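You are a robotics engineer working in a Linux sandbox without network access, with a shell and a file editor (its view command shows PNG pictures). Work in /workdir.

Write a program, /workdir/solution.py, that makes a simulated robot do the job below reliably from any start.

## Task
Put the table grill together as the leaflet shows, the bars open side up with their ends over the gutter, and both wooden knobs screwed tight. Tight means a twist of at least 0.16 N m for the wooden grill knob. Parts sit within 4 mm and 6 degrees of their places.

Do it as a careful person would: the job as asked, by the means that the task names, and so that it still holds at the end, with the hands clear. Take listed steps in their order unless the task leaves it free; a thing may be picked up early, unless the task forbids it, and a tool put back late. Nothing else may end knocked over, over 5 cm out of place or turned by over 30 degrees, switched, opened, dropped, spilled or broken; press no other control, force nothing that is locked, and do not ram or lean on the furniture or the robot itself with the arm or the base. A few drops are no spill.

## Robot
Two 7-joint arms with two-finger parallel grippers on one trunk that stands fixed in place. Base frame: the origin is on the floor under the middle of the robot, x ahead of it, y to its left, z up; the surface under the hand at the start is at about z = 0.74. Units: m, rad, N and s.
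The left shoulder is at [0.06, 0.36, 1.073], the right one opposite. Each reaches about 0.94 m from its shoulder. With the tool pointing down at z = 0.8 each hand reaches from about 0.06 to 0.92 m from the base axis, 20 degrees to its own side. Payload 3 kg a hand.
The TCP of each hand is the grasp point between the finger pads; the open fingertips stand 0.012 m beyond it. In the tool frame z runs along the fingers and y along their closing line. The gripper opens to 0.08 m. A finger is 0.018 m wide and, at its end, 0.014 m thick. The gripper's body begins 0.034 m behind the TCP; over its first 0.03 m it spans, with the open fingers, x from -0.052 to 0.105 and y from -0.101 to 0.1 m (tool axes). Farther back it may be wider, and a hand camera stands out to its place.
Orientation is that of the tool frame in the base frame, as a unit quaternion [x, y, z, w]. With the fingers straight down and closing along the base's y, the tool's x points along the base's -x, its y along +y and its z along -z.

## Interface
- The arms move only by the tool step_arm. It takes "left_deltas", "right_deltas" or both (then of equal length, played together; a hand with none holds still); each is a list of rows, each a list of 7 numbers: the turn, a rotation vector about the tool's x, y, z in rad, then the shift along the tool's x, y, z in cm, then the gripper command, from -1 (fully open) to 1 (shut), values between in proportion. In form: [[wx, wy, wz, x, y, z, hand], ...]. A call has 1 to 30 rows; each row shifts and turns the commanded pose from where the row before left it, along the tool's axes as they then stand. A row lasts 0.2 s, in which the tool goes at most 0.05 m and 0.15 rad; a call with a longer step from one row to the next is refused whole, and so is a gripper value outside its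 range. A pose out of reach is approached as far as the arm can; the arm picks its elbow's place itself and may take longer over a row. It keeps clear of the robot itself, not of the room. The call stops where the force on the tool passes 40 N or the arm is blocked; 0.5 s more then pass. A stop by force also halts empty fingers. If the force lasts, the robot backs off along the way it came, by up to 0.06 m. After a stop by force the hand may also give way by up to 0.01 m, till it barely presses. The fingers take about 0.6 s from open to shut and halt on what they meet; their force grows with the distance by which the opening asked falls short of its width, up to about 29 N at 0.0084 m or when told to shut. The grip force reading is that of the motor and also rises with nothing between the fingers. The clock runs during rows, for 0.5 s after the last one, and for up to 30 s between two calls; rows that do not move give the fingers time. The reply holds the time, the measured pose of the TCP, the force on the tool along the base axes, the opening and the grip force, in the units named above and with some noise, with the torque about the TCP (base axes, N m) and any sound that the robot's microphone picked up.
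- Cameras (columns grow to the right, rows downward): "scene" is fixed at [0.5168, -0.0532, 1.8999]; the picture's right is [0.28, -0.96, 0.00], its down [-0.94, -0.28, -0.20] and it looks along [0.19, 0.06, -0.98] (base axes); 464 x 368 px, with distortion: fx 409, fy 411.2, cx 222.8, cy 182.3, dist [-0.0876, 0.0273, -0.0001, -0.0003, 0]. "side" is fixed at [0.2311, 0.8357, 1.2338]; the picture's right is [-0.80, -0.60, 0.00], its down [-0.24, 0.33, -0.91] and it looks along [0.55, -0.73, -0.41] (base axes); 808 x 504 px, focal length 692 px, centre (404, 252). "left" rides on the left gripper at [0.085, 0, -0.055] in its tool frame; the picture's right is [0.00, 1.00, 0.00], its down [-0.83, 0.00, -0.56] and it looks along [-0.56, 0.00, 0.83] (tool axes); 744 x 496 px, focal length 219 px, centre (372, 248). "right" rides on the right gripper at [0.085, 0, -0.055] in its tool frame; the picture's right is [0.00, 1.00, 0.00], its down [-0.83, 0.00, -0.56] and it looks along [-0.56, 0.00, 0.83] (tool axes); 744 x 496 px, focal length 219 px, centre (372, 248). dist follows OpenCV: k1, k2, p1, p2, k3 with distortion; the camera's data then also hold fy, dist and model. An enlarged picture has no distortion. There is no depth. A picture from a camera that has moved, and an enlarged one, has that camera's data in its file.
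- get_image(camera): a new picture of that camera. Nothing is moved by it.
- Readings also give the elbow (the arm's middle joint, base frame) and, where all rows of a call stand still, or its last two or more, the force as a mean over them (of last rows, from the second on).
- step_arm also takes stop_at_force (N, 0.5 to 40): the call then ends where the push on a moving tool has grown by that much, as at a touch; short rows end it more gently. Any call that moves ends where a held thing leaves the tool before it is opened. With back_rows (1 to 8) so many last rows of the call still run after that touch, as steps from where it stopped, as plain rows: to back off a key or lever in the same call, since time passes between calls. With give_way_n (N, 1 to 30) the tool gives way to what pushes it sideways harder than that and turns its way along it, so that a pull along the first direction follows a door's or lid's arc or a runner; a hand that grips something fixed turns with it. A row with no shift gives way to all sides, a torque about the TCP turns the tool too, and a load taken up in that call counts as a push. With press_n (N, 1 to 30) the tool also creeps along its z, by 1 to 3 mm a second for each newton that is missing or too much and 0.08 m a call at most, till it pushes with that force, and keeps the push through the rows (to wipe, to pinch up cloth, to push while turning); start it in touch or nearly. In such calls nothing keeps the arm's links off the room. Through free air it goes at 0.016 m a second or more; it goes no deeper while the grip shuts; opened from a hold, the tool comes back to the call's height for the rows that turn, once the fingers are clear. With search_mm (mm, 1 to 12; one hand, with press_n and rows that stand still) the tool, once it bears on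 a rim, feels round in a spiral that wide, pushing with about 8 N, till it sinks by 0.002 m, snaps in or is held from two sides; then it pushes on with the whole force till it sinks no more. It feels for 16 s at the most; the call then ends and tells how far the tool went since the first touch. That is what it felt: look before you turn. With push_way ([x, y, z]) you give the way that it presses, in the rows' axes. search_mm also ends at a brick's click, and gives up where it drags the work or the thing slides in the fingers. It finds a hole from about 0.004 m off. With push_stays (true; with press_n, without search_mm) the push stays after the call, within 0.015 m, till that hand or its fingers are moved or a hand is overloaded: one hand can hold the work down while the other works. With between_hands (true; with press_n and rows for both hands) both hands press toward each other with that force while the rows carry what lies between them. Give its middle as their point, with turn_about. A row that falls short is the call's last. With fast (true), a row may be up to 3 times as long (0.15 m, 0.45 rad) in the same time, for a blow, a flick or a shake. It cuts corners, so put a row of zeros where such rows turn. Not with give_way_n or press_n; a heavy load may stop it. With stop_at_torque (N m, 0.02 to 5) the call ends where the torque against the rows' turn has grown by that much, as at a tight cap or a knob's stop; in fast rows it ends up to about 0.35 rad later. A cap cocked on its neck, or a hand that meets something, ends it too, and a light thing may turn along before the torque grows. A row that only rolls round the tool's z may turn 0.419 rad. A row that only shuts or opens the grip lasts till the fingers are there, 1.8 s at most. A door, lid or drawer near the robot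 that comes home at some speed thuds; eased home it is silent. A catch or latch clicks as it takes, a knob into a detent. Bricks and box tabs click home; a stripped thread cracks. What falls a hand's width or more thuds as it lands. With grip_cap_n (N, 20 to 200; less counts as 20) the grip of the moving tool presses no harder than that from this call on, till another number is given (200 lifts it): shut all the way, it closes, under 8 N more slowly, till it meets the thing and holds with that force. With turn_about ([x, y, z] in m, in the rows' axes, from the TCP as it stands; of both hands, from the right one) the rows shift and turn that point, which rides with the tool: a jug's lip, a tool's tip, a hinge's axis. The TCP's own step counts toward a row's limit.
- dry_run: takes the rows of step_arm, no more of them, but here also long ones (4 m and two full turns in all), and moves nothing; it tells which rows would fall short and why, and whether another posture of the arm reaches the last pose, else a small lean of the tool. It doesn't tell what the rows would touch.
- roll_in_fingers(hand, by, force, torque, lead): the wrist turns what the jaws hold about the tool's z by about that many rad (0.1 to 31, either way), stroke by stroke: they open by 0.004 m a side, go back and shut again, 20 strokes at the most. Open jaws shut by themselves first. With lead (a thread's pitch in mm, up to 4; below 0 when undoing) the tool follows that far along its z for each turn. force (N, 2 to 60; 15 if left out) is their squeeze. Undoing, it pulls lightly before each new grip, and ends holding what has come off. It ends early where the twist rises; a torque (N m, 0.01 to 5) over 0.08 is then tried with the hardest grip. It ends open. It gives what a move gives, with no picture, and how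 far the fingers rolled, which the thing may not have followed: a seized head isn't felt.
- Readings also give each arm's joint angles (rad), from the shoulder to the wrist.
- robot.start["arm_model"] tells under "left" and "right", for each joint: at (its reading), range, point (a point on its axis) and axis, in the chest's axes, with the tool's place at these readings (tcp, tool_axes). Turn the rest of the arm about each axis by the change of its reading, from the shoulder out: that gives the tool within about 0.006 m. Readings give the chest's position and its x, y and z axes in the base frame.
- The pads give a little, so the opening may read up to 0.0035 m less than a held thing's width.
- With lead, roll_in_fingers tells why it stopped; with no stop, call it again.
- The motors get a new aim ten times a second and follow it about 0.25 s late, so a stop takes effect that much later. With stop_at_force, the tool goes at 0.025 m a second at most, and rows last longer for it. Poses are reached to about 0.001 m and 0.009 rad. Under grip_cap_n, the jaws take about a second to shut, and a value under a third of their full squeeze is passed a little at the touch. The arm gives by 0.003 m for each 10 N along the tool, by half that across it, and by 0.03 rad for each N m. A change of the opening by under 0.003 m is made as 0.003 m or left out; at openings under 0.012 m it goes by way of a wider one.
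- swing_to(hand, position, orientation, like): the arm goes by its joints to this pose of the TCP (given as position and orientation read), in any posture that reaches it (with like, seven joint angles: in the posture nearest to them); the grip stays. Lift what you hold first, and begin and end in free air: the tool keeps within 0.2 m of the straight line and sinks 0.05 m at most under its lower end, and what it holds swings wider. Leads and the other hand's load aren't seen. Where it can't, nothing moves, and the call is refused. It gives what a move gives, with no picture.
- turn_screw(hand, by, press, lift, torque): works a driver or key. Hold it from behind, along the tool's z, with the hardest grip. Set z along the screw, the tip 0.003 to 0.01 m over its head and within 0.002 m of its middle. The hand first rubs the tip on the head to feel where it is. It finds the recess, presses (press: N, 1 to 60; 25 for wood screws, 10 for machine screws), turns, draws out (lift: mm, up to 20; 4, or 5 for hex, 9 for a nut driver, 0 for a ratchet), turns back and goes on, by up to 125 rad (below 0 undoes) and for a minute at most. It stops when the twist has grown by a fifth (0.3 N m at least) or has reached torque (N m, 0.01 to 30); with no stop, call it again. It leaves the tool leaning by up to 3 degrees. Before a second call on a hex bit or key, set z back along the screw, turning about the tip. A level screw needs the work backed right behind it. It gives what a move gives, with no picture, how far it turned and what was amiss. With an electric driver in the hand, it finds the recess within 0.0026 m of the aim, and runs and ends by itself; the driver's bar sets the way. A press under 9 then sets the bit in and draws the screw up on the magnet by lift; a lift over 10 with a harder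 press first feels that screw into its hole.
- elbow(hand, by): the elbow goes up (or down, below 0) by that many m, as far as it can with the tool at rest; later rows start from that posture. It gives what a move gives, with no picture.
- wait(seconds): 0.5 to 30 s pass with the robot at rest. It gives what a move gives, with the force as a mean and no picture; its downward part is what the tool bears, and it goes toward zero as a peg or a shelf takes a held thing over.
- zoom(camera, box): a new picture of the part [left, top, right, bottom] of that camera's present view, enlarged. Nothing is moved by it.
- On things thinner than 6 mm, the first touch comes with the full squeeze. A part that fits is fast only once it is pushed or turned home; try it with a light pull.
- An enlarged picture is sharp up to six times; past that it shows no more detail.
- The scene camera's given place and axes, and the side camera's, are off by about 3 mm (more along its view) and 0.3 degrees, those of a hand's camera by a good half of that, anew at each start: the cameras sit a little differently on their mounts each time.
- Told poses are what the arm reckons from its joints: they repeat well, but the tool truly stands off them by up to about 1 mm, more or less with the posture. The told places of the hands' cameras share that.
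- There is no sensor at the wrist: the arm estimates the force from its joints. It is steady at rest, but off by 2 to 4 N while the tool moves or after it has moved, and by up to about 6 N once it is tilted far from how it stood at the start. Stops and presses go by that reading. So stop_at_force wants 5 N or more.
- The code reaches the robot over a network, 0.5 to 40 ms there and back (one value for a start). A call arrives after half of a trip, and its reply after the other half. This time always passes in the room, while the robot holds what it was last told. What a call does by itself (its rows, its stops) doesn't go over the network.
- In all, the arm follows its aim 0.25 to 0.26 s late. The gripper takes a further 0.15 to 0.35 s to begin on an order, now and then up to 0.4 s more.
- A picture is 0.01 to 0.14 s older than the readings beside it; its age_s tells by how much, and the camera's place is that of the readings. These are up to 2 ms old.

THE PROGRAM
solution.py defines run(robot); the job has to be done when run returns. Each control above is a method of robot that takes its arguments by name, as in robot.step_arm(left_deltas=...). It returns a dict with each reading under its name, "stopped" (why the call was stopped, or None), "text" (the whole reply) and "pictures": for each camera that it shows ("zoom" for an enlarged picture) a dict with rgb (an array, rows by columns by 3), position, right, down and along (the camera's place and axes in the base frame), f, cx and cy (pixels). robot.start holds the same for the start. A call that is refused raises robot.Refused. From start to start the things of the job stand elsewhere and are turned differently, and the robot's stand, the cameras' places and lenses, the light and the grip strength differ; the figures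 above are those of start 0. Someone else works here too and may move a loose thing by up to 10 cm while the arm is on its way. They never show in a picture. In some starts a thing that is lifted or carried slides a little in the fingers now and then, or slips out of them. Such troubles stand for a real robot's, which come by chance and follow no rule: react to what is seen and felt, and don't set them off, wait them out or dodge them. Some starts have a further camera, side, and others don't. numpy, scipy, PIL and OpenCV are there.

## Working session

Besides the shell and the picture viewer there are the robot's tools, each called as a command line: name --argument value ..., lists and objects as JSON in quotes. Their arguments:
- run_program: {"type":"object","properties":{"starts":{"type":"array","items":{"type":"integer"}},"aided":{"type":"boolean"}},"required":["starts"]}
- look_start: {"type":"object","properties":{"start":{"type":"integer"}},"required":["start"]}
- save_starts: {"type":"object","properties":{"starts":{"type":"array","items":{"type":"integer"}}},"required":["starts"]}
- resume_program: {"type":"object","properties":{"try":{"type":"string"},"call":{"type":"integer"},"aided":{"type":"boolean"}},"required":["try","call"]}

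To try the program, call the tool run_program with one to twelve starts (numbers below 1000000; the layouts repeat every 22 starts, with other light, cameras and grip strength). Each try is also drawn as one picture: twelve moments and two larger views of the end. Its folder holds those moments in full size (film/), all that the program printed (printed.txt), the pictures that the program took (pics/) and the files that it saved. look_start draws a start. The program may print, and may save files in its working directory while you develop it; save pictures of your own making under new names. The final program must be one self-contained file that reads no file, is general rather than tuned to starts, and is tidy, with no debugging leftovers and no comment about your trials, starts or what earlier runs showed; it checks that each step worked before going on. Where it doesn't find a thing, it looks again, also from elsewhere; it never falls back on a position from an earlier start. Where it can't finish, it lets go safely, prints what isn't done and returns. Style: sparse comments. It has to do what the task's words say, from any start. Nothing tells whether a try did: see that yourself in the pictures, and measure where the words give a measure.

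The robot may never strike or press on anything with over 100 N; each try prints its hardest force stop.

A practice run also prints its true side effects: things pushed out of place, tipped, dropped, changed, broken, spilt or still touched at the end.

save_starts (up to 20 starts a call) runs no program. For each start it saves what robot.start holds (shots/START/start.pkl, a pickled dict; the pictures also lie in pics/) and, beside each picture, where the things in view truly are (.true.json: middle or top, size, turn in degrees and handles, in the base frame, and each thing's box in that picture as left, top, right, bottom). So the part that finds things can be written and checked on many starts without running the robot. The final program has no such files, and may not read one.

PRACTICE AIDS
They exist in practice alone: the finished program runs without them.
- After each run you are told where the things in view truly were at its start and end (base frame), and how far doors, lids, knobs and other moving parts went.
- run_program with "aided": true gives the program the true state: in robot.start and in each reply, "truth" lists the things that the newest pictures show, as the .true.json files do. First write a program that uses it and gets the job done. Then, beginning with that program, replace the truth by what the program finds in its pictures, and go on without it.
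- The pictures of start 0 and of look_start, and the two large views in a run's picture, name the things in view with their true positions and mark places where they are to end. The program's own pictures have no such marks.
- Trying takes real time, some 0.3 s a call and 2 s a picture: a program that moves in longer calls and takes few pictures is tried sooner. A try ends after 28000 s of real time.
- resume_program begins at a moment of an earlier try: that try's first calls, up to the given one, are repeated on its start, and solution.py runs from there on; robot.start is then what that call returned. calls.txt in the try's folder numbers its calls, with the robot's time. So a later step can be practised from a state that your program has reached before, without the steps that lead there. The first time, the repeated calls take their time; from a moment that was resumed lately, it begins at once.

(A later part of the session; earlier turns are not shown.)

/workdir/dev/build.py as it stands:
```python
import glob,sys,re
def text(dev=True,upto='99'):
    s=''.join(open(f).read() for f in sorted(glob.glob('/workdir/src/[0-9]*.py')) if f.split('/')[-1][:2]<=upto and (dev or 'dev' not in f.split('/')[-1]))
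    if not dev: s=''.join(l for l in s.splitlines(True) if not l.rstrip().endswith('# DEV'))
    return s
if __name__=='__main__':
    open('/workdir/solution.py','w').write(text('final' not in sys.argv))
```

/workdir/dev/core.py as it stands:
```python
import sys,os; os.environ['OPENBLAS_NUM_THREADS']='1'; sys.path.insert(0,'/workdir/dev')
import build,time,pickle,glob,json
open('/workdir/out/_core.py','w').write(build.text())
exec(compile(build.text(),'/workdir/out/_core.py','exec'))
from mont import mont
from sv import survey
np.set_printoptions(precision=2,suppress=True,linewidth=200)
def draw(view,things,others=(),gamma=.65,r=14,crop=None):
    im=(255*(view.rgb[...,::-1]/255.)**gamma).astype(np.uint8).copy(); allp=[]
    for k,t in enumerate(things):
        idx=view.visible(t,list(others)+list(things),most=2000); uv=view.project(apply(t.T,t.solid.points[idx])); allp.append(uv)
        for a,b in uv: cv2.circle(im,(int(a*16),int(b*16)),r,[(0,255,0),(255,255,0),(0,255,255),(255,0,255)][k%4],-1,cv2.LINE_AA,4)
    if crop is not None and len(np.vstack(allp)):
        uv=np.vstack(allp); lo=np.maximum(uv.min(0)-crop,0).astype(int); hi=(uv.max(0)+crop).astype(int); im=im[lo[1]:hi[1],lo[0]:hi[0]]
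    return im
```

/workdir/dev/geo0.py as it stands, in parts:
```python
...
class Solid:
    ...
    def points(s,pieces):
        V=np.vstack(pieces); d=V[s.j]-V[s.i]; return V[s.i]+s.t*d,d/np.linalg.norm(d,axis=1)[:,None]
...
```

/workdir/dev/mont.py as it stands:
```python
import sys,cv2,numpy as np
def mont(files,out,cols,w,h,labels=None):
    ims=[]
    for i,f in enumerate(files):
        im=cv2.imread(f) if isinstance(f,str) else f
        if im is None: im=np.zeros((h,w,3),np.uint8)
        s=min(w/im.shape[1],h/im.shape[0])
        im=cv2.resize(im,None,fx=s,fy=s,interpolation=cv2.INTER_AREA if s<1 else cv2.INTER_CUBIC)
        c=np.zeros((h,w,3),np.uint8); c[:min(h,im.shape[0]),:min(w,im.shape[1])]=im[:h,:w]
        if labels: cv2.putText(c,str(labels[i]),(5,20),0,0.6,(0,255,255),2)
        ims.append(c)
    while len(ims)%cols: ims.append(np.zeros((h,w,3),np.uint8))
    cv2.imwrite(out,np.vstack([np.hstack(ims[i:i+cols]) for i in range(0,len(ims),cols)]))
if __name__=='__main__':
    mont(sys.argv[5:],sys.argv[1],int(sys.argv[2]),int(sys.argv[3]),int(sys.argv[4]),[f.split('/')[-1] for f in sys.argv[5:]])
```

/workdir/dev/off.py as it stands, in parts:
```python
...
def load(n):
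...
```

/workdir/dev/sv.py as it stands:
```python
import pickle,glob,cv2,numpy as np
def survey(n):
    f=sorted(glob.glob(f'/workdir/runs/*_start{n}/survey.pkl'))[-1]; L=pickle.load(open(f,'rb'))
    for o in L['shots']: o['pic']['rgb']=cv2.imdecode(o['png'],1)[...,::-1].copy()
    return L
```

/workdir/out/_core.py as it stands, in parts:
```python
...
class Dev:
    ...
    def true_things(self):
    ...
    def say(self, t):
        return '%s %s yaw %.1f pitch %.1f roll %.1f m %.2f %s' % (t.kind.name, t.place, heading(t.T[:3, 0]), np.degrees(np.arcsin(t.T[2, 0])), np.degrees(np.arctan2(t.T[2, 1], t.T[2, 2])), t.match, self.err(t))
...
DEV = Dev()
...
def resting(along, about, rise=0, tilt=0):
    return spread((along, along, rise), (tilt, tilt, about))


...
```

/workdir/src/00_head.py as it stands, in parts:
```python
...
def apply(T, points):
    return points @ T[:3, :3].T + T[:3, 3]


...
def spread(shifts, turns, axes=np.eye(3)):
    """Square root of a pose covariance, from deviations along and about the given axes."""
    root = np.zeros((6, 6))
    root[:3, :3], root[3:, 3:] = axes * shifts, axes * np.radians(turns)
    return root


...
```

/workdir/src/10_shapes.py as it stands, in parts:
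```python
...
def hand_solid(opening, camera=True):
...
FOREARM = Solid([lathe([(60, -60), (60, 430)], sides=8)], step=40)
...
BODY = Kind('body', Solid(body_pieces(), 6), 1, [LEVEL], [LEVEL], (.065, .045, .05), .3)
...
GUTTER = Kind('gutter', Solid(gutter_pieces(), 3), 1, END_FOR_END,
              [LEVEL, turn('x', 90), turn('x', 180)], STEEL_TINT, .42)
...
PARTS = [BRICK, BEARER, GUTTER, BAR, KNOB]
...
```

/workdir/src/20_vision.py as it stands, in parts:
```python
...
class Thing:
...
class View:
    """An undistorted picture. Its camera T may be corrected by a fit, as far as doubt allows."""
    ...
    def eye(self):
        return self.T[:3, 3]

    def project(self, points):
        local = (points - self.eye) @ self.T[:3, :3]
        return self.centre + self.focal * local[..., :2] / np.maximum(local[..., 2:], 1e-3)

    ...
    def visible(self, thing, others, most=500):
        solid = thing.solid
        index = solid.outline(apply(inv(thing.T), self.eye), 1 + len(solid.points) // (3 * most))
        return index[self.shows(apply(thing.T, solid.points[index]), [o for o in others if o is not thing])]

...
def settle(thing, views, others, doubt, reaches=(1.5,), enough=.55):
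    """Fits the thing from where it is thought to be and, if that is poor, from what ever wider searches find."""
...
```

```bash
cd /workdir && cat dev/fitgeo.py | head -80; cat dev/off.py | head -60; cat dev/fit_parts.py | head -50
```

```text
import sys,glob; sys.path.insert(0,'/workdir/dev')
from geo0 import *; from tri import load
from mont import mont
np.set_printoptions(precision=2,suppress=True,linewidth=200)
def mask_fingers(p,uv,hand):
    if not hand: return np.ones(len(uv),bool)
    x=(uv[:,0]-p['cx'])/p['f']*219; y=(uv[:,1]-p['cy'])/p['f']*219
    return ~((y>185)|((y>60)&(abs(x)>80)&(abs(x)<135+(y-60)*1.1)))
def fit(model,P0,free,poses,views,iters=(8,6,4,3,2,1.5,1.2,1,1),step=3,blockers=(),show=None,zfree=False):
    """views: list of (pic,hand). poses: list of [x,y,z,yaw] mm/rad"""
    P=dict(P0); poses=np.array(poses,float); nv=len(views); cams=np.zeros((nv,6)); hands={'left':np.zeros(6),'right':np.zeros(6),'':np.zeros(6)}
    imgs=[prep(p) for p,h in views]
    groups={}
    gid=[groups.setdefault(tuple(np.round(p['position'],4)),len(groups)) for p,h in views]; ng=len(groups)
    x=np.r_[[P[k] for k in free],poses.ravel(),np.zeros(12),np.zeros(6*ng)]
    nf=len(free); npz=poses.size; x0=x.copy()
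    sig=np.r_[np.full(nf,5.),np.tile([3,3,0.5 if zfree else 0.02,0.05],len(poses)),np.tile([1.5]*3+[.003]*3,2),np.zeros(6*ng)]
    for v,(p,h) in enumerate(views): sig[nf+npz+12+6*gid[v]:][:6]=[.4]*3+[.0006]*3 if h else [3]*3+[.006]*3
    def cam(x,v):
        p,h=views[v]; c=x[nf+npz+12+6*gid[v]:][:6].copy()
        if h: c+=x[nf+npz+(6 if h=='left' else 0):][:6]
        M=np.stack([p['right'],p['down'],p['along']],1); M2=M@Rot.from_rotvec(c[3:]).as_matrix()
        return dict(p,position=p['position']*1000+M@c[:3],right=M2[:,0],down=M2[:,1],along=M2[:,2],cx=p['cx']-0.5,cy=p['cy']-0.5)
    def pars(x): return dict(P,**dict(zip(free,x[:nf])))
    def place(x,k,X):
        q=x[nf+4*k:][:4]; return X@Rot.from_euler('z',q[3]).as_matrix().T+q[:3]
    def unplace(x,k,X):
        q=x[nf+4*k:][:4]; return (X-q[:3])@Rot.from_euler('z',q[3]).as_matrix()
    for it,sg in enumerate(iters):
        S=Solid(model(pars(x)),step); obs=[]
        for v,(p,h) in enumerate(views):
            c=cam(x,v)
            for k in range(len(poses)):
                vis=S.visible(unplace(x,k,c['position'])); W=place(x,k,S.P)
                for k2 in range(len(poses)):
                    if k2!=k: vis&=~S.hides(unplace(x,k2,c['position']),unplace(x,k2,W))
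                uv,z=proj(c,W); H,Wd=p['rgb'].shape[:2]
                vis&=(z>10)&(uv>8).all(1)&(uv[:,0]<Wd-8)&(uv[:,1]<H-8)&mask_fingers(p,uv,h)
                idx=np.flatnonzero(vis)
                if len(idx)<5: continue
                tn=proj(c,place(x,k,S.P[idx]+S.T[idx]*.1))[0]-uv[idx]; tn/=np.linalg.norm(tn,axis=1)[:,None]
                d,s,nr=peaks(imgs[v],uv[idx],tn,int(3*sg+2))
                w=np.sqrt(np.clip((s-0.6)/2.5,0,9))*np.exp(-d**2/2/sg**2); tot=w.sum(1)
                obs.append((v,k,idx,uv[idx],nr,(w*d).sum(1)/np.maximum(tot,1e-9),tot/(tot+0.3)))
        def res(x):
            Q=S.points(model(pars(x)))[0]
            return np.concatenate([np.sqrt(w)*(((proj(cam(x,v),place(x,k,Q[idx]))[0]-uv)*nr).sum(1)-d)/3 for v,k,idx,uv,nr,d,w in obs]+[(x-x0)/sig])
        r=res(x); J=np.stack([(res(x+np.eye(len(x))[i]*sig[i]*1e-3)-r)/1e-3 for i in range(len(x))],1)
        J[:-len(x),:nf]*=(it>=10); C=np.linalg.inv(J.T@J); x=x-1.3*sig*(C@J.T@r)
    print(' '.join('%s=%.1f(%.1f)'%(k,a,5*np.sqrt(C[i,i])) for i,(k,a) in enumerate(zip(free,x))))
    print('poses',x[nf:nf+npz].reshape(-1,4)*[1,1,1,57.3]); print('hands',x[nf+npz:][:12].reshape(2,6)*[1,1,1,57.3,57.3,57.3]); print('match',np.concatenate([o[6] for o in obs]).mean())
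    if show:
        ims=[]
        for v in show:
            im=(255*(views[v][0]['rgb'][...,::-1]/255.)**0.6).astype(np.uint8).copy()
            for o in obs:
                if o[0]==v:
                    for (a,b),w in zip(o[3],o[6]): cv2.circle(im,(int(a*16),int(b*16)),20,(0,255,0) if w>.4 else (0,0,255),-1,cv2.LINE_AA,4)
            ims.append(im)
        mont(ims,'/workdir/out/m1.png',3,660,440)
    return pars(x),[cam(x,v) for v in range(nv)],x[nf:nf+npz].reshape(-1,4)
from core import *
MOUNT=shift(85,0,-55.7)@turn('y',-34.23)@turn('z',90)
class Cam:
    def __init__(s,name): s.name=name; s.fix=np.eye(4); s.white=np.zeros(2,np.float32)
def mk(o,cam,doubt):
    p=o['pic']; C=Camera.told_pose(p)
    hands=[] if o['cam']=='scene' else [(hand_solid(80,False),C@inv(MOUNT))]
    return View(p['rgb'],C@cam.fix,p['f'],np.array([p['cx']-.5,p['cy']-.5]),doubt,cam,hands)
def load(n):
    L=survey(n); sh=L['shots']; cams={k:Cam(k) for k in ('scene','left','right')}
    for o in sh:
        if o['tag']=='fingers':
            p=o['pic']; v=View(p['rgb'],MOUNT.copy(),p['f'],np.array([p['cx']-.5,p['cy']-.5]),spread(0,0),None,[])
            pads=Thing(FingerPads(),np.eye(4)); grope(pads,[v],spread(2,0)); v.T=inv(pads.T)@v.T; pads.T=np.eye(4); v.doubt=spread(2,.17)
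            fit({pads:spread(0,0)},[v]); cams[o['cam']].fix=inv(MOUNT)@v.T
    V={'scene':stitch([mk(o,cams['scene'],spread(3.5,.3)) for o in sh if o['tag']=='tile'])}
    for o in sh:
        if o['tag'] in('watch','top','mid'): V[o['tag']+o['cam'][0]]=mk(o,cams[o['cam']],spread(.4,.1))
    DEV.truth=list({(t['name'],tuple(t['centre'])):t for o in sh for t in o['truth']}.values())
    return V
ALL=(0,1,2,3,4,7,8,9,11,12,14,16,17,20)
if __name__=='__main__':
    for n in ([int(a) for a in sys.argv[1:]] or ALL):
        V=load(n); sc=V['scene']; t0=time.time(); hv=[V[k] for k in ('watchl','watchr','topl','topr','midl','midr')]
        b=find_body(sc,hv)
        for v in (sc,V['midl'],V['midr']): balance_white(v,[b])
        t1=time.time(); DEV.guesses=[]
        found=find_parts([sc]+hv[2:],[b],TABLE_LOW,TABLE_HIGH,PARTS); tr=DEV.true_things()
        print(n,'t%.0f'%(time.time()-t1),end=' ')
        e=lambda t:min(norm(u.place-t.place) for u in tr if u.kind is t.kind)
        print('|'.join('%s %s/%d %.2f %.2f e%.0f'%(k.name[:3],sum(e(t)<7 for t in found if t.kind is k),k.count,min([t.merit for t in found if t.kind is k and e(t)<7]+[9]),max([t.merit for t in DEV.guesses if t.kind is k and e(t)>30 and not any(overlap(t,u) for u in found if e(u)<7)]+[0]),max([e(t) for t in found if t.kind is k]+[0])) for k in PARTS))
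from fitgeo import *
def bearer(P):
    g=type('G',(),P); out=[]
    c=(np.arange(6)-2.5)*g.pitch
    for k in range(7):
        lo=[(-g.L,0),(-g.L,g.h)] if k==0 else [(c[k-1],0),(c[k-1],g.n),(c[k-1]+g.w,g.h)]
        hi=[(g.L,0),(g.L,g.h)] if k==6 else [(c[k],0),(c[k],g.n),(c[k]-g.w,g.h)]
        out.append(prism(1,(-g.t,g.t),lo+hi))
    return out
def bar(P):
    g=type('G',(),P); out=[]
    for s in (-1,1):
        out.append(prism(0,(-g.L,g.L),[(0,0),(s*g.w,g.a),(s*g.wi,g.ai),(0,g.b)]))
        out.append(prism(0,(-g.L,g.L),[(s*g.w,g.a),(s*g.wi,g.ai),(s*g.wi,g.h),(s*g.w,g.h)]))
    return out
def gutter(P):
    g=type('G',(),P); out=[box((-g.L,g.L),(-g.w,g.w),(0,g.f))]
    for s in (-1,1):
        out+=[box((-g.L,g.L),(s*g.wi,s*g.w),(g.f,g.h)),box((s*g.Li,s*g.L),(-g.wi,g.wi),(g.f,g.h))]
    return out
def knob(P):
    g=type('G',(),P); m=lambda V:V[:,[2,0,1]]
    return [m(lathe([(g.r0,0),(g.r1,g.z1)],n=32)),m(lathe([(g.r1,g.z1),(g.R,g.z2),(g.R,g.z3),(g.r4,g.z4),(g.r5,g.h)],n=32))]
import sys
Rv=lambda *n:[(load('006',k),'right') for k in n]; Lv=lambda *n:[(load('006',k),'left') for k in n]; Fv=lambda *n:[(load('003',k),'') for k in n]
sched=(8,8,6,5,4,3,2,2,1.5,1.5,3,3,2,2,2,1.5,1.5,1.2,1,1)
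w=sys.argv[1]
if w=='bearer':
    fit(bearer,dict(pitch=42,L=139,h=30,n=21,w=13,t=2),['pitch','n','w','t'],[[751,-209,751,0],[751,-246,751,0]],Rv(33,36,37,41,20,21)+Fv(11,13,7),iters=sched,step=2,show=[1,3,6],zfree=True)
if w=='bar':
    fit(bar,dict(L=98,w=12,wi=10.5,a=8.4,ai=9.2,b=1.8,h=17.4),['w','wi','a','ai','b','h'],[[815,305+38*k,757.4,0] for k in range(6)],Lv(48,53,45,50)+Fv(14,15,8),iters=sched,step=3,show=[0,1,4],zfree=True)
if w=='gutter':
    fit(gutter,dict(L=132,w=14.5,wi=13,Li=130,f=2,h=22),['wi','Li','f'],[[751,-294,751,0]],Rv(33,36,37,41)+Fv(13,7),iters=sched,step=3,show=[0,3,4],zfree=True)
if w=='knob':
    P=dict(r0=11,r1=11,z1=18,R=16,z2=25,z3=45,r4=14,z4=50,r5=10,h=52)
    ps=[[x-26*np.cos(a),y-26*np.sin(a),767,a] for x,y,a in [(637,344,np.radians(107)),(637,431,np.radians(-51))]]
    fit(knob,P,[k for k in P if k not in 'h'],ps,Lv(46,47,51,52)+Fv(15,8),iters=(15,12)+sched,step=2,show=[0,1,2,3,4,5],zfree=True)
s2=(5,4,3,2,2,1.5,1.5,1.2,1,1,1.5,1.5,1.2,1.2,1,1,1,1)
if w=='bar2':
    fit(bar,dict(L=98,w=12,wi=10.7,a=9,ai=9.6,b=1.6,h=17.3),['wi','a','ai','b'],[[815.3+.2*k,305.3+38*k,757.4,np.radians(-.25)] for k in range(6)],Lv(48,53)+Fv(14,15),iters=s2,step=3,show=[0,1,3])
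if w=='gutter2':
    fit(gutter,dict(L=132,w=14.5,wi=13.2,Li=130,f=1.5,h=22),['wi','Li','f'],[[751,-294.8,751,np.radians(-.34)]],Rv(33,36,37,41)+Fv(13,7),iters=s2,step=3,show=[0,3,4])
```

View /workdir/runs/016_start6/d242_held.jpg

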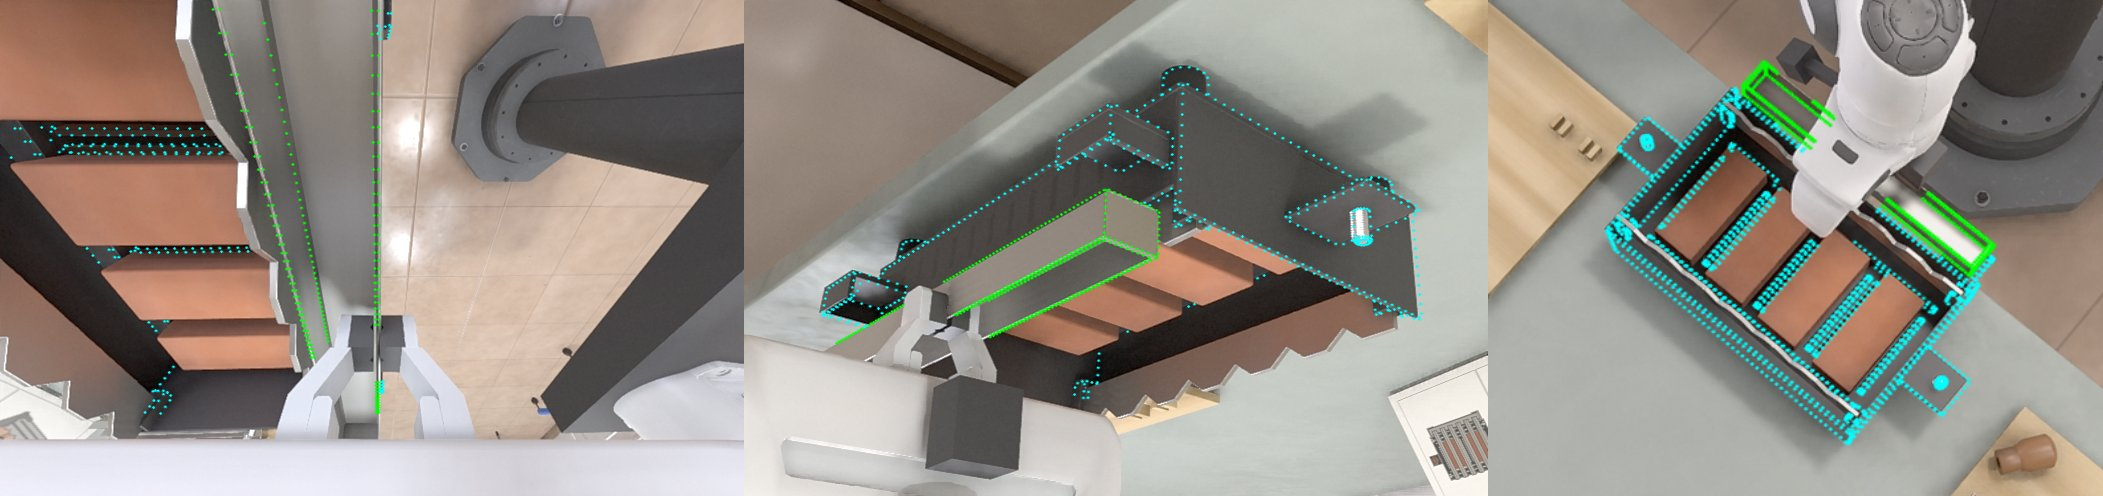

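```bash
cd /workdir && cat dev/core.py; cat > dev/pk.py <<'E'
from core import *
KN={k.name:k for k in [BODY]+PARTS}
class Cam:
    def __init__(s,name,white): s.name=name; s.fix=np.eye(4); s.white=white
def lp(f):
    D=pickle.load(open(f,'rb')); views=[]
    for v in D['views']:
        hands=[(FOREARM if k==('arm',) else hand_solid(*k),T) for k,T in v['hands']]
        views.append(View(cv2.imdecode(v['png'],1),v['T'],v['focal'],v['centre'],v['doubt'],Cam(v['cam'],v['white']),hands))
    DEV.truth=D['truth']
    return views,[Thing(KN[k],T) for k,T in D['things']],[Thing(KN[k],T) for k,T in D['others']]
def crop(v,c,r,things,s=6,cols=((0,255,0),(0,0,255),(255,255,0))):
    p=v.project(np.array(c,float)); M=np.array([[s,0,-s*(p[0]-r)],[0,s,-s*(p[1]-r)]])
    im=cv2.warpAffine((255*(v.rgb[...,::-1]/255.)**.7).astype(np.uint8),M,(2*r*s,2*r*s),flags=cv2.INTER_CUBIC)
    for t,col in zip(things,cols):
        for a,b in (v.project(apply(t.T,t.solid.points[v.visible(t,[],3000)]))-p+r)*s: cv2.circle(im,(int(a),int(b)),1,col,-1)
    return im
E
cd dev && python3 - <<'E'
from pk import *
V,T,O=lp('../runs/016_start6/d242_held.pkl'); g=T[0]
tr=[t for t in DEV.true_things() if t.kind is GUTTER][0]
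print(g.place,tr.place,[t for t in DEV.truth if 'gutter' in t['name']])
ims=[crop(V[1],g.place+(0,132,0),48,[g,tr]),crop(V[2],g.place+(0,132,0),48,[g,tr]),crop(V[2],g.place-(0,132,0),48,[g,tr])]
ims2=[crop(V[1],g.place+(0,132,0),48,[]),crop(V[2],g.place+(0,132,0),48,[]),crop(V[2],g.place-(0,132,0),48,[])]
cv2.imwrite('m.jpg',np.vstack([np.hstack(ims),np.hstack(ims2)]))
E
```

```text
import sys,os; os.environ['OPENBLAS_NUM_THREADS']='1'; sys.path.insert(0,'/workdir/dev')
import build,time,pickle,glob,json
open('/workdir/out/_core.py','w').write(build.text())
exec(compile(build.text(),'/workdir/out/_core.py','exec'))
from mont import mont
from sv import survey
np.set_printoptions(precision=2,suppress=True,linewidth=200)
def draw(view,things,others=(),gamma=.65,r=14,crop=None):
    im=(255*(view.rgb[...,::-1]/255.)**gamma).astype(np.uint8).copy(); allp=[]
    for k,t in enumerate(things):
        idx=view.visible(t,list(others)+list(things),most=2000); uv=view.project(apply(t.T,t.solid.points[idx])); allp.append(uv)
        for a,b in uv: cv2.circle(im,(int(a*16),int(b*16)),r,[(0,255,0),(255,255,0),(0,255,255),(255,0,255)][k%4],-1,cv2.LINE_AA,4)
    if crop is not None and len(np.vstack(allp)):
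        uv=np.vstack(allp); lo=np.maximum(uv.min(0)-crop,0).astype(int); hi=(uv.max(0)+crop).astype(int); im=im[lo[1]:hi[1],lo[0]:hi[0]]
    return im
[518.46  69.04 832.05] [517.  73. 833.] [{'name': 'grease gutter', 'centre': [0.517, 0.073, 0.833], 'size': [0.264, 0.029, 0.022], 'yaw': 90.0, 'tilt': 1, 'foot_top_z': [0.822, 0.844]}]
```

View /workdir/dev/m.jpg

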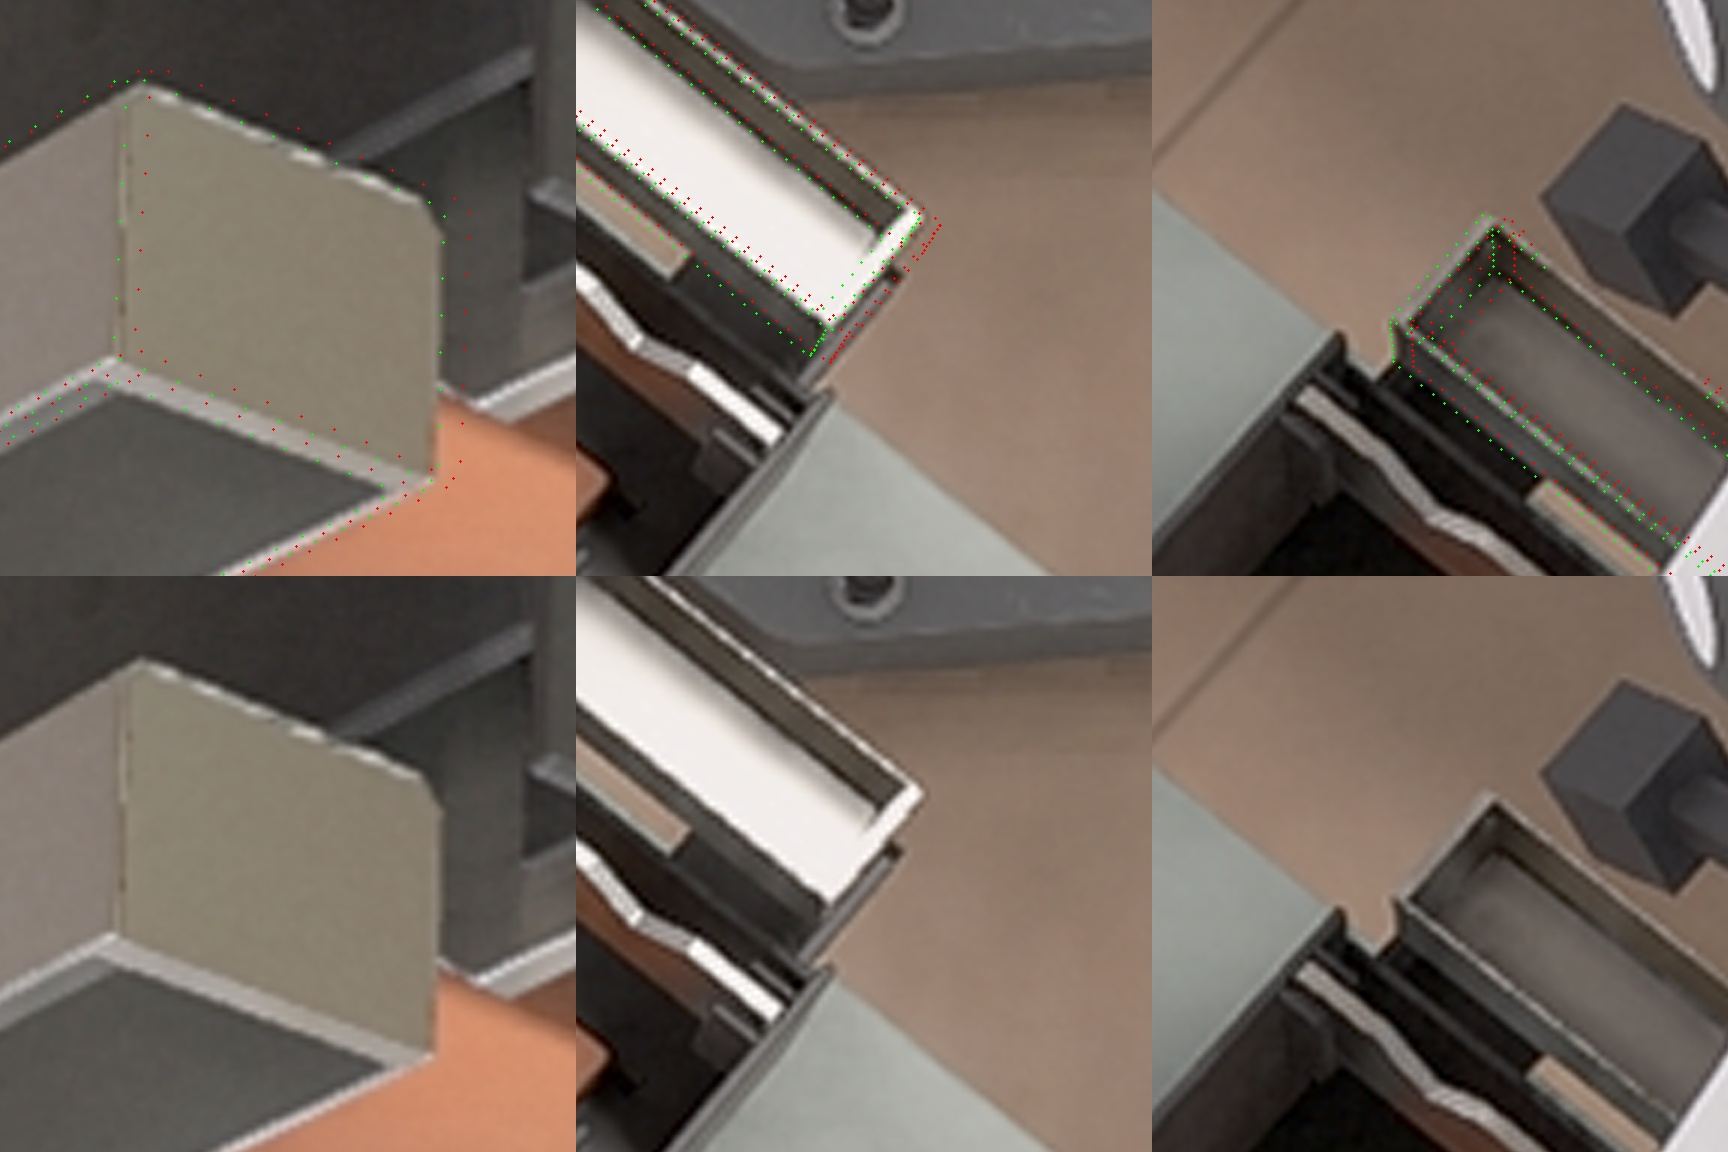

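```bash
cd /workdir/dev && python3 - <<'E'
from pk import *
rows=[]
for f in ('d304_held','d308_left','d272_held'):
    V,T,O=lp('../runs/016_start6/%s.pkl'%f); g=T[0]
    tr=[t for t in DEV.true_things() if t.kind is GUTTER][0]
    print(g.place,tr.place,[v.camera.name for v in V])
    rows.append(np.hstack([crop(V[1],g.place+(0,132,0),48,[g,tr,T[1]],5),crop(V[1],g.place+(0,132,0),48,[],5),crop(V[1],g.place-(0,132,0),48,[g,tr,T[1]],5),crop(V[1],g.place-(0,132,0),48,[],5)]))
cv2.imwrite('m.jpg',np.vstack(rows))
E
```

```text
[518.91  65.61 798.76] [518.  70. 799.] ['right', 'left']
[518.55  69.6  797.33] [518.  71. 797.] ['right', 'left']
[518.84  67.26 802.83] [517.  72. 803.] ['right', 'left']
```

View /workdir/dev/m.jpg

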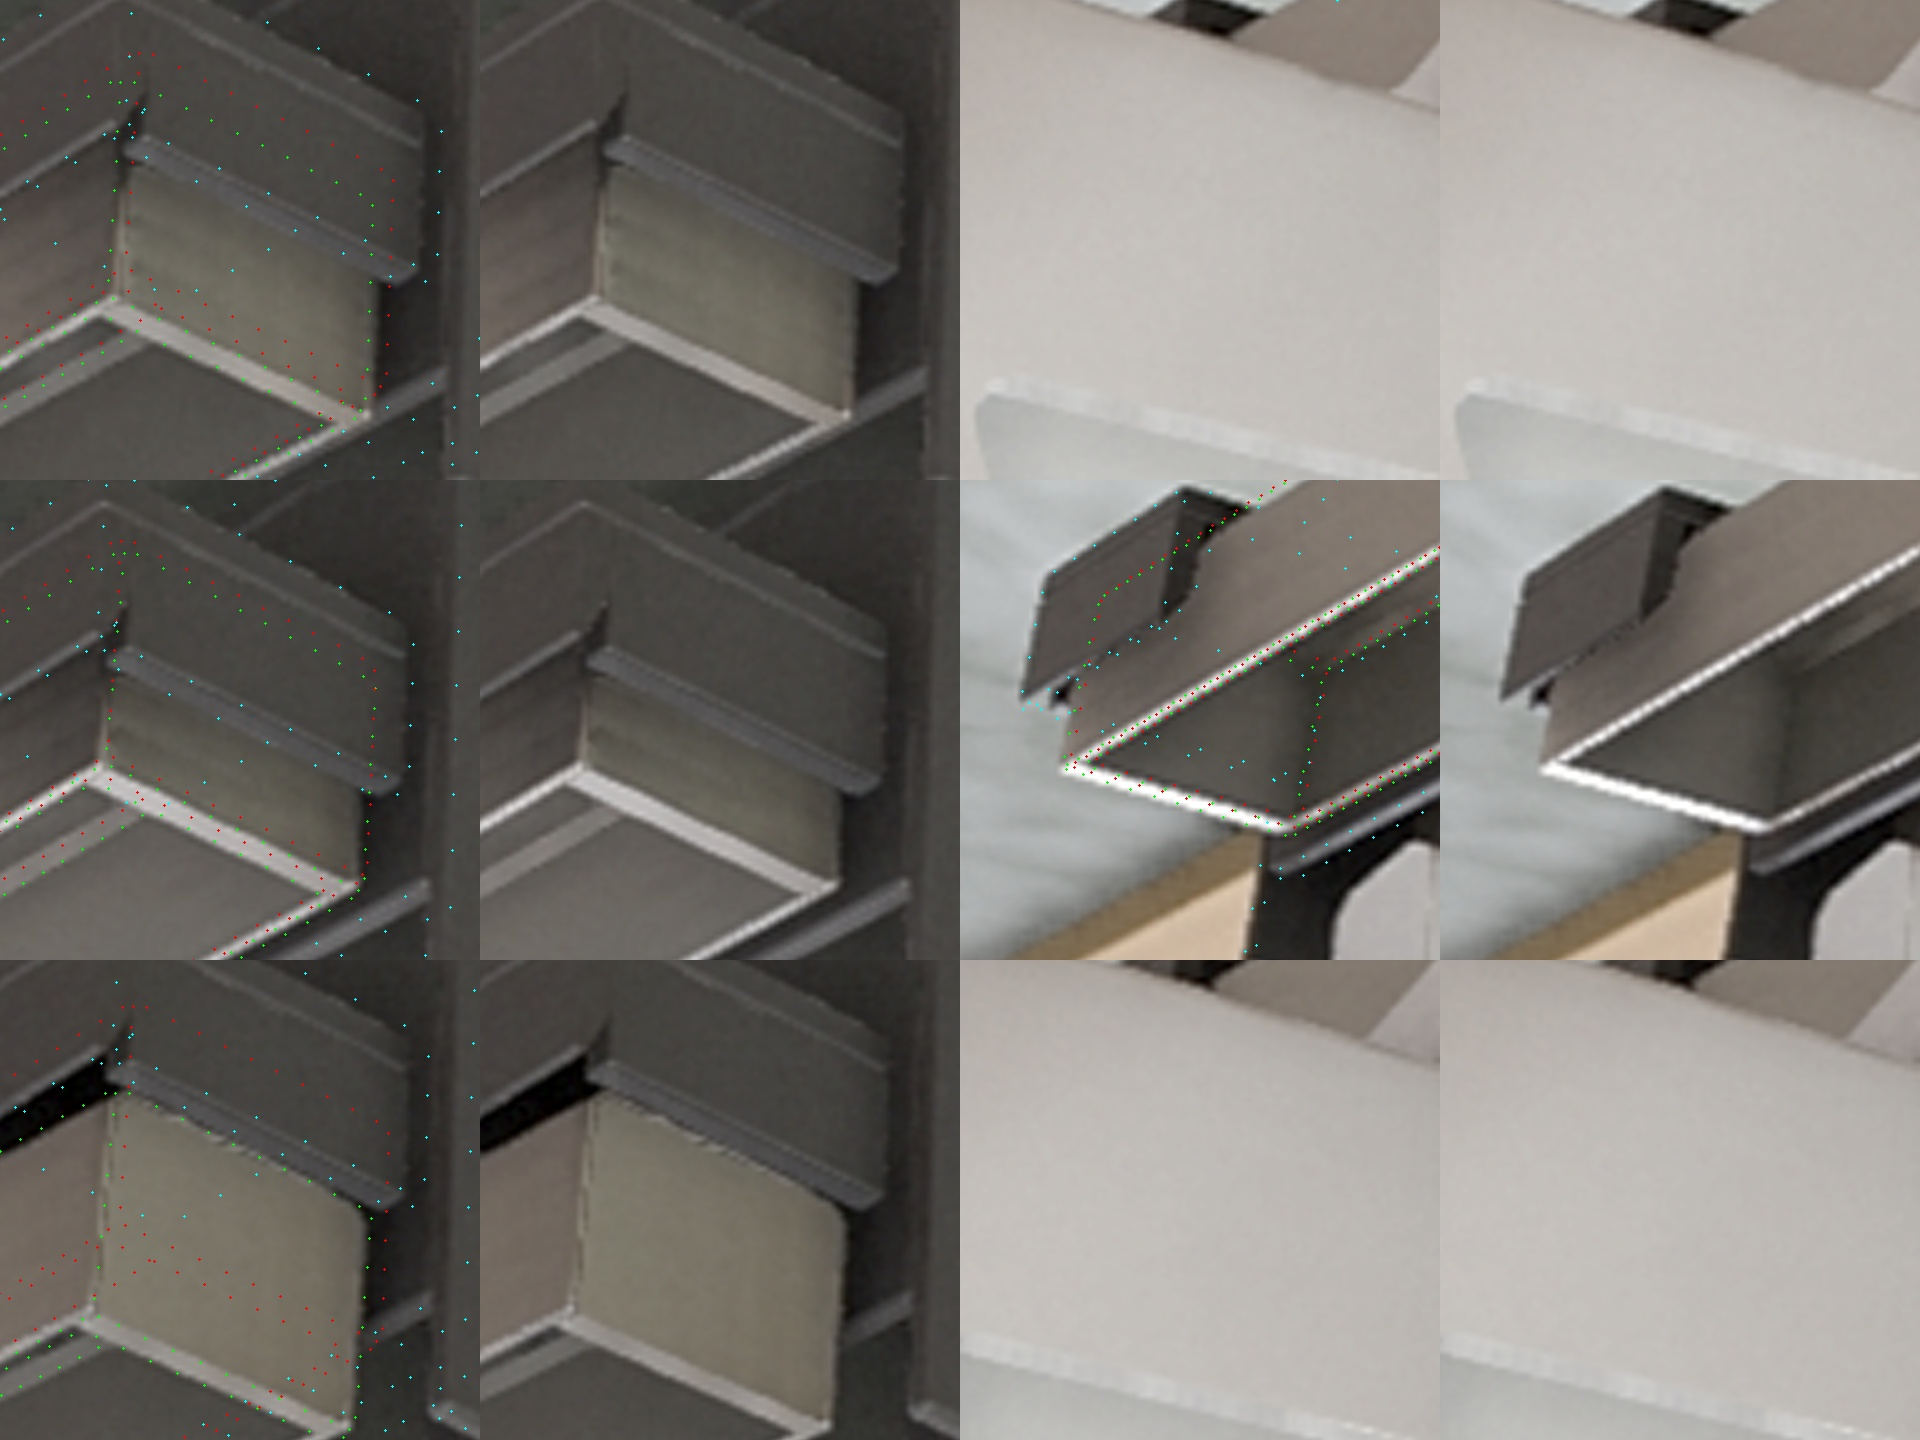

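```bash
cd /workdir/dev && python3 - <<'E'
from pk import *
V,T,O=lp('../runs/016_start6/d242_held.pkl'); g,b=T
tb=[t for t in DEV.true_things() if t.kind is BODY][0]
print(b.place,tb.place)
c=lambda u,v,z:apply(b.T,np.array([u,v,z]))
r1=np.hstack([crop(V[1],c(-137,-100,50),96,[b],4),crop(V[1],c(137,-100,50),48,[b],8)])
r2=np.hstack([crop(V[2],c(-137,-100,50),48,[b],8),crop(V[2],c(137,-100,50),48,[b],8)])
cv2.imwrite('m.jpg',np.vstack([r1,r2]))
E
```

```text
[622.47  69.56 741.24] [621.5  70.  740. ]
```

View /workdir/dev/m.jpg

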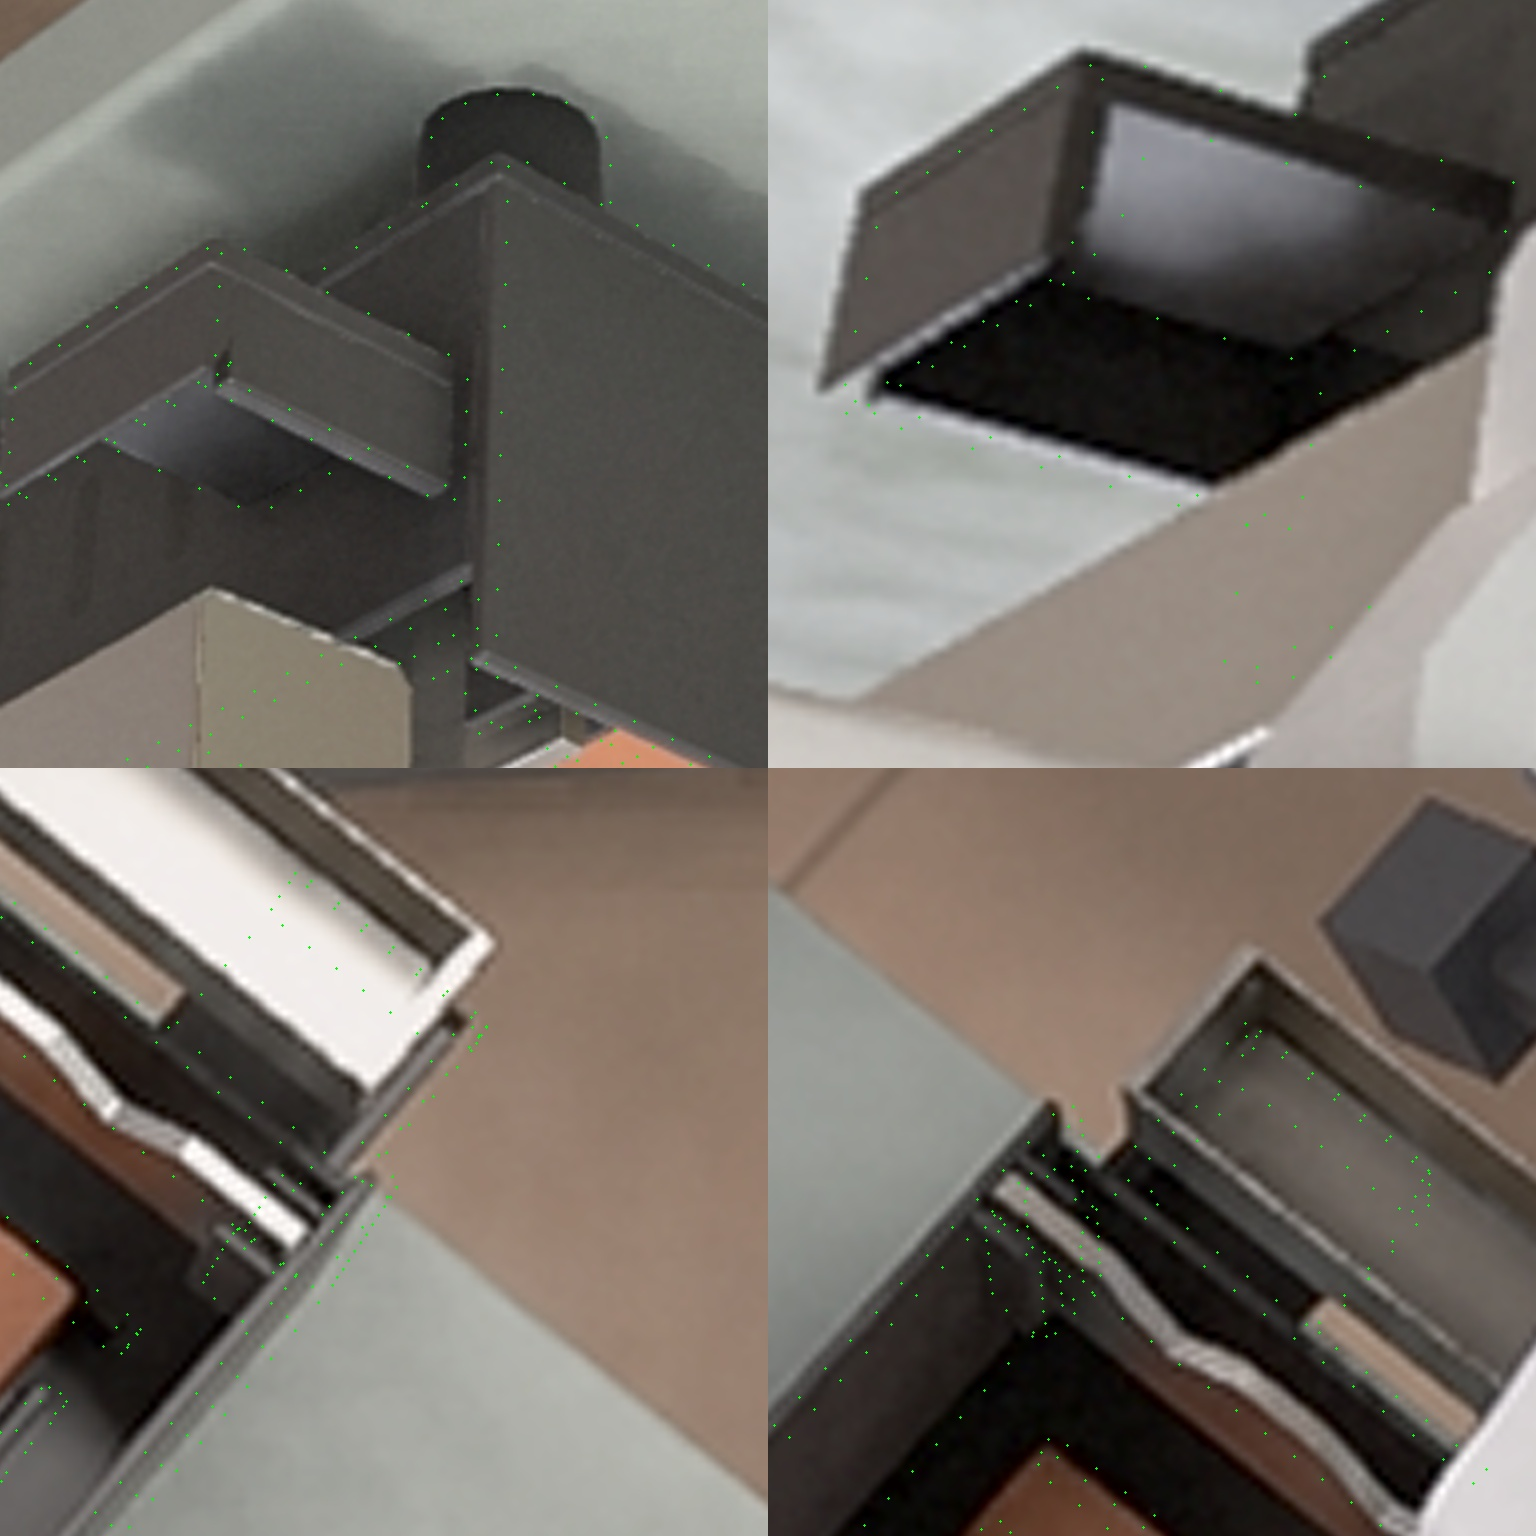

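```bash
cd /workdir/dev && python3 - <<'E'
from pk import *
for f in ('d238_held','d242_held','d254_held','d220_held','d216_held','d326_held'):
    V,T,O=lp('../runs/016_start6/%s.pkl'%f); g,b=T
    tb=[t for t in DEV.true_things() if t.kind is BODY][0]
    print(f,DEV.say(b),DEV.say(g))
    for v in V:
        v.doubt=spread(0,0)
        B=Thing(BODY,b.T); settle(B,[v],O+[g],resting(2,.1,0,0),(1.5,3),.9)
        G=Thing(g.kind,g.T); settle(G,[v],O+[b],resting(2,.1,0,0),(1.5,3),.9)
        print('   ',v.camera.name,B.place-b.place,'%.2f'%B.match,G.place-g.place,'%.2f'%G.match)
E
grep -E "pads|survey" ../runs/016_start6/log.txt
```

```text
d238_held body [622.04  69.46 741.12] yaw -90.0 pitch 0.1 roll 0.1 m 0.00 err[ 0.54 -0.54  1.12] 0 gutter [519.08  64.68 830.6 ] yaw 89.7 pitch 0.7 roll -1.6 m 0.00 err[ 1.08 -3.32 -0.4 ] 1
    right [-0.05  0.52  0.  ] 0.38 [0.03 0.08 0.  ] 0.00
    left [-2.01  0.36  0.  ] 0.41 [ 0.15 -0.08  0.  ] 0.52
    scene [ 1.55 -1.44  0.  ] 0.35 [-0.05  0.08  0.  ] 0.41
d242_held body [622.47  69.56 741.24] yaw -90.0 pitch 0.1 roll 0.1 m 0.00 err[ 0.97 -0.44  1.24] 0 gutter [518.46  69.04 832.05] yaw 90.2 pitch -0.2 roll 0.6 m 0.00 err[ 1.46 -3.96 -0.95] 0
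    right [0.05 0.56 0.  ] 0.40 [ 0.02 -0.02  0.  ] 0.00
    left [-1.98 -0.17  0.  ] 0.41 [ 0.31 -0.18  0.  ] 0.52
    scene [ 1.56 -2.27  0.  ] 0.35 [-0.    0.08  0.  ] 0.45
d254_held body [622.32  69.35 741.3 ] yaw -89.9 pitch 0.1 roll 0.1 m 0.00 err[ 0.82 -0.65  1.3 ] 0 gutter [518.31  69.89 831.26] yaw 90.1 pitch 0.1 roll 0.0 m 0.00 err[ 1.31 -4.11 -0.74] 0
    right [-0.    0.44  0.  ] 0.36 [0.02 0.01 0.  ] 0.00
    left [-2.18 -0.08  0.  ] 0.41 [ 0.14 -0.13  0.  ] 0.50
    scene [ 1.73 -2.04  0.  ] 0.35 [0.   0.09 0.  ] 0.44
d220_held body [621.9   69.91 740.94] yaw -89.9 pitch 0.0 roll 0.1 m 0.00 err[ 0.4  -0.09  0.94] 0 bearer [694.7   69.59 818.11] yaw 90.0 pitch -0.1 roll 0.1 m 0.00 err[ 0.7  -0.41  1.11] 0
    right [-0.21  0.6   0.  ] 0.44 [0.01 0.04 0.  ] 0.62
    left [ 0.3 -0.2  0. ] 0.49 [ 0.07 -0.12  0.  ] 0.65
d216_held body [622.04  69.63 740.78] yaw -90.0 pitch 0.0 roll 0.1 m 0.00 err[ 0.54 -0.37  0.78] 0 bearer [692.67  67.79 851.71] yaw 89.9 pitch 0.2 roll -2.5 m 0.00 err[ 0.67 -0.21  0.71] 0
    right [-0.34  0.68  0.  ] 0.39 [0.02 0.06 0.  ] 0.59
    left [ 0.24 -0.03  0.  ] 0.47 [ 0.11 -0.15  0.  ] 0.56
    scene [-0.22  0.83  0.  ] 0.41 [0.01 0.   0.  ] 0.46
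d326_held body [622.31  70.34 741.09] yaw -90.0 pitch -0.0 roll 0.2 m 0.00 err[0.81 0.34 1.09] 0 bar [615.71 -36.18 862.86] yaw 180.0 pitch -2.4 roll 0.8 m 0.00 err[ 0.71 -0.18  0.86] 2
    left [0.05 0.31 0.  ] 0.41 [-0.03 -0.01  0.  ] 0.51
    right [0.89 1.22 0.  ] 0.44 [0.02 0.11 0.  ] 0.41
    scene [0.95 1.06 0.  ] 0.33 [ 0.01 -0.01  0.  ] 0.47
[5 9s] pads left 0.66 [-0.5 -0.   0.3]
[6 9s] pads right 0.65 [1.2 0.4 1.2]
[27 24s] survey body [739.5  83.1 740.7] yaw -90.8 pitch 0.0 roll 0.0 m 0.47 err[ 1.  -0.6  0.7] 0
[130 162s] survey body [622.8  69.8 740.7] yaw -90.0 pitch 0.0 roll 0.1 m 0.46 err[ 1.3 -0.2  0.7] 0
[291 364s] survey body [622.9  69.2 740.9] yaw -89.9 pitch 0.1 roll 0.2 m 0.41 err[ 1.4 -0.8  0.9] 0
```

```bash
cd /workdir/dev && python3 - <<'E'
from pk import *
V,T,O=lp('../runs/016_start6/d242_held.pkl'); g,b=T
c=lambda u,v,z:apply(g.T,np.array([u,v,z]))
V2,T2,O2=lp('../runs/016_start6/d229_pick.pkl'); g2=T2[0]
c2=lambda u,v,z:apply(g2.T,np.array([u,v,z]))
r1=np.hstack([crop(V[0],c(-70,0,0),128,[g],3),crop(V[0],c(-70,0,0),128,[],3)])
r2=np.hstack([crop(V2[1],c2(-120,0,0),128,[g2],3),crop(V2[0],c2(-120,0,0),64,[g2],6)])
cv2.imwrite('m.jpg',np.vstack([r1,r2]))
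E
```

```text
(no output)
```

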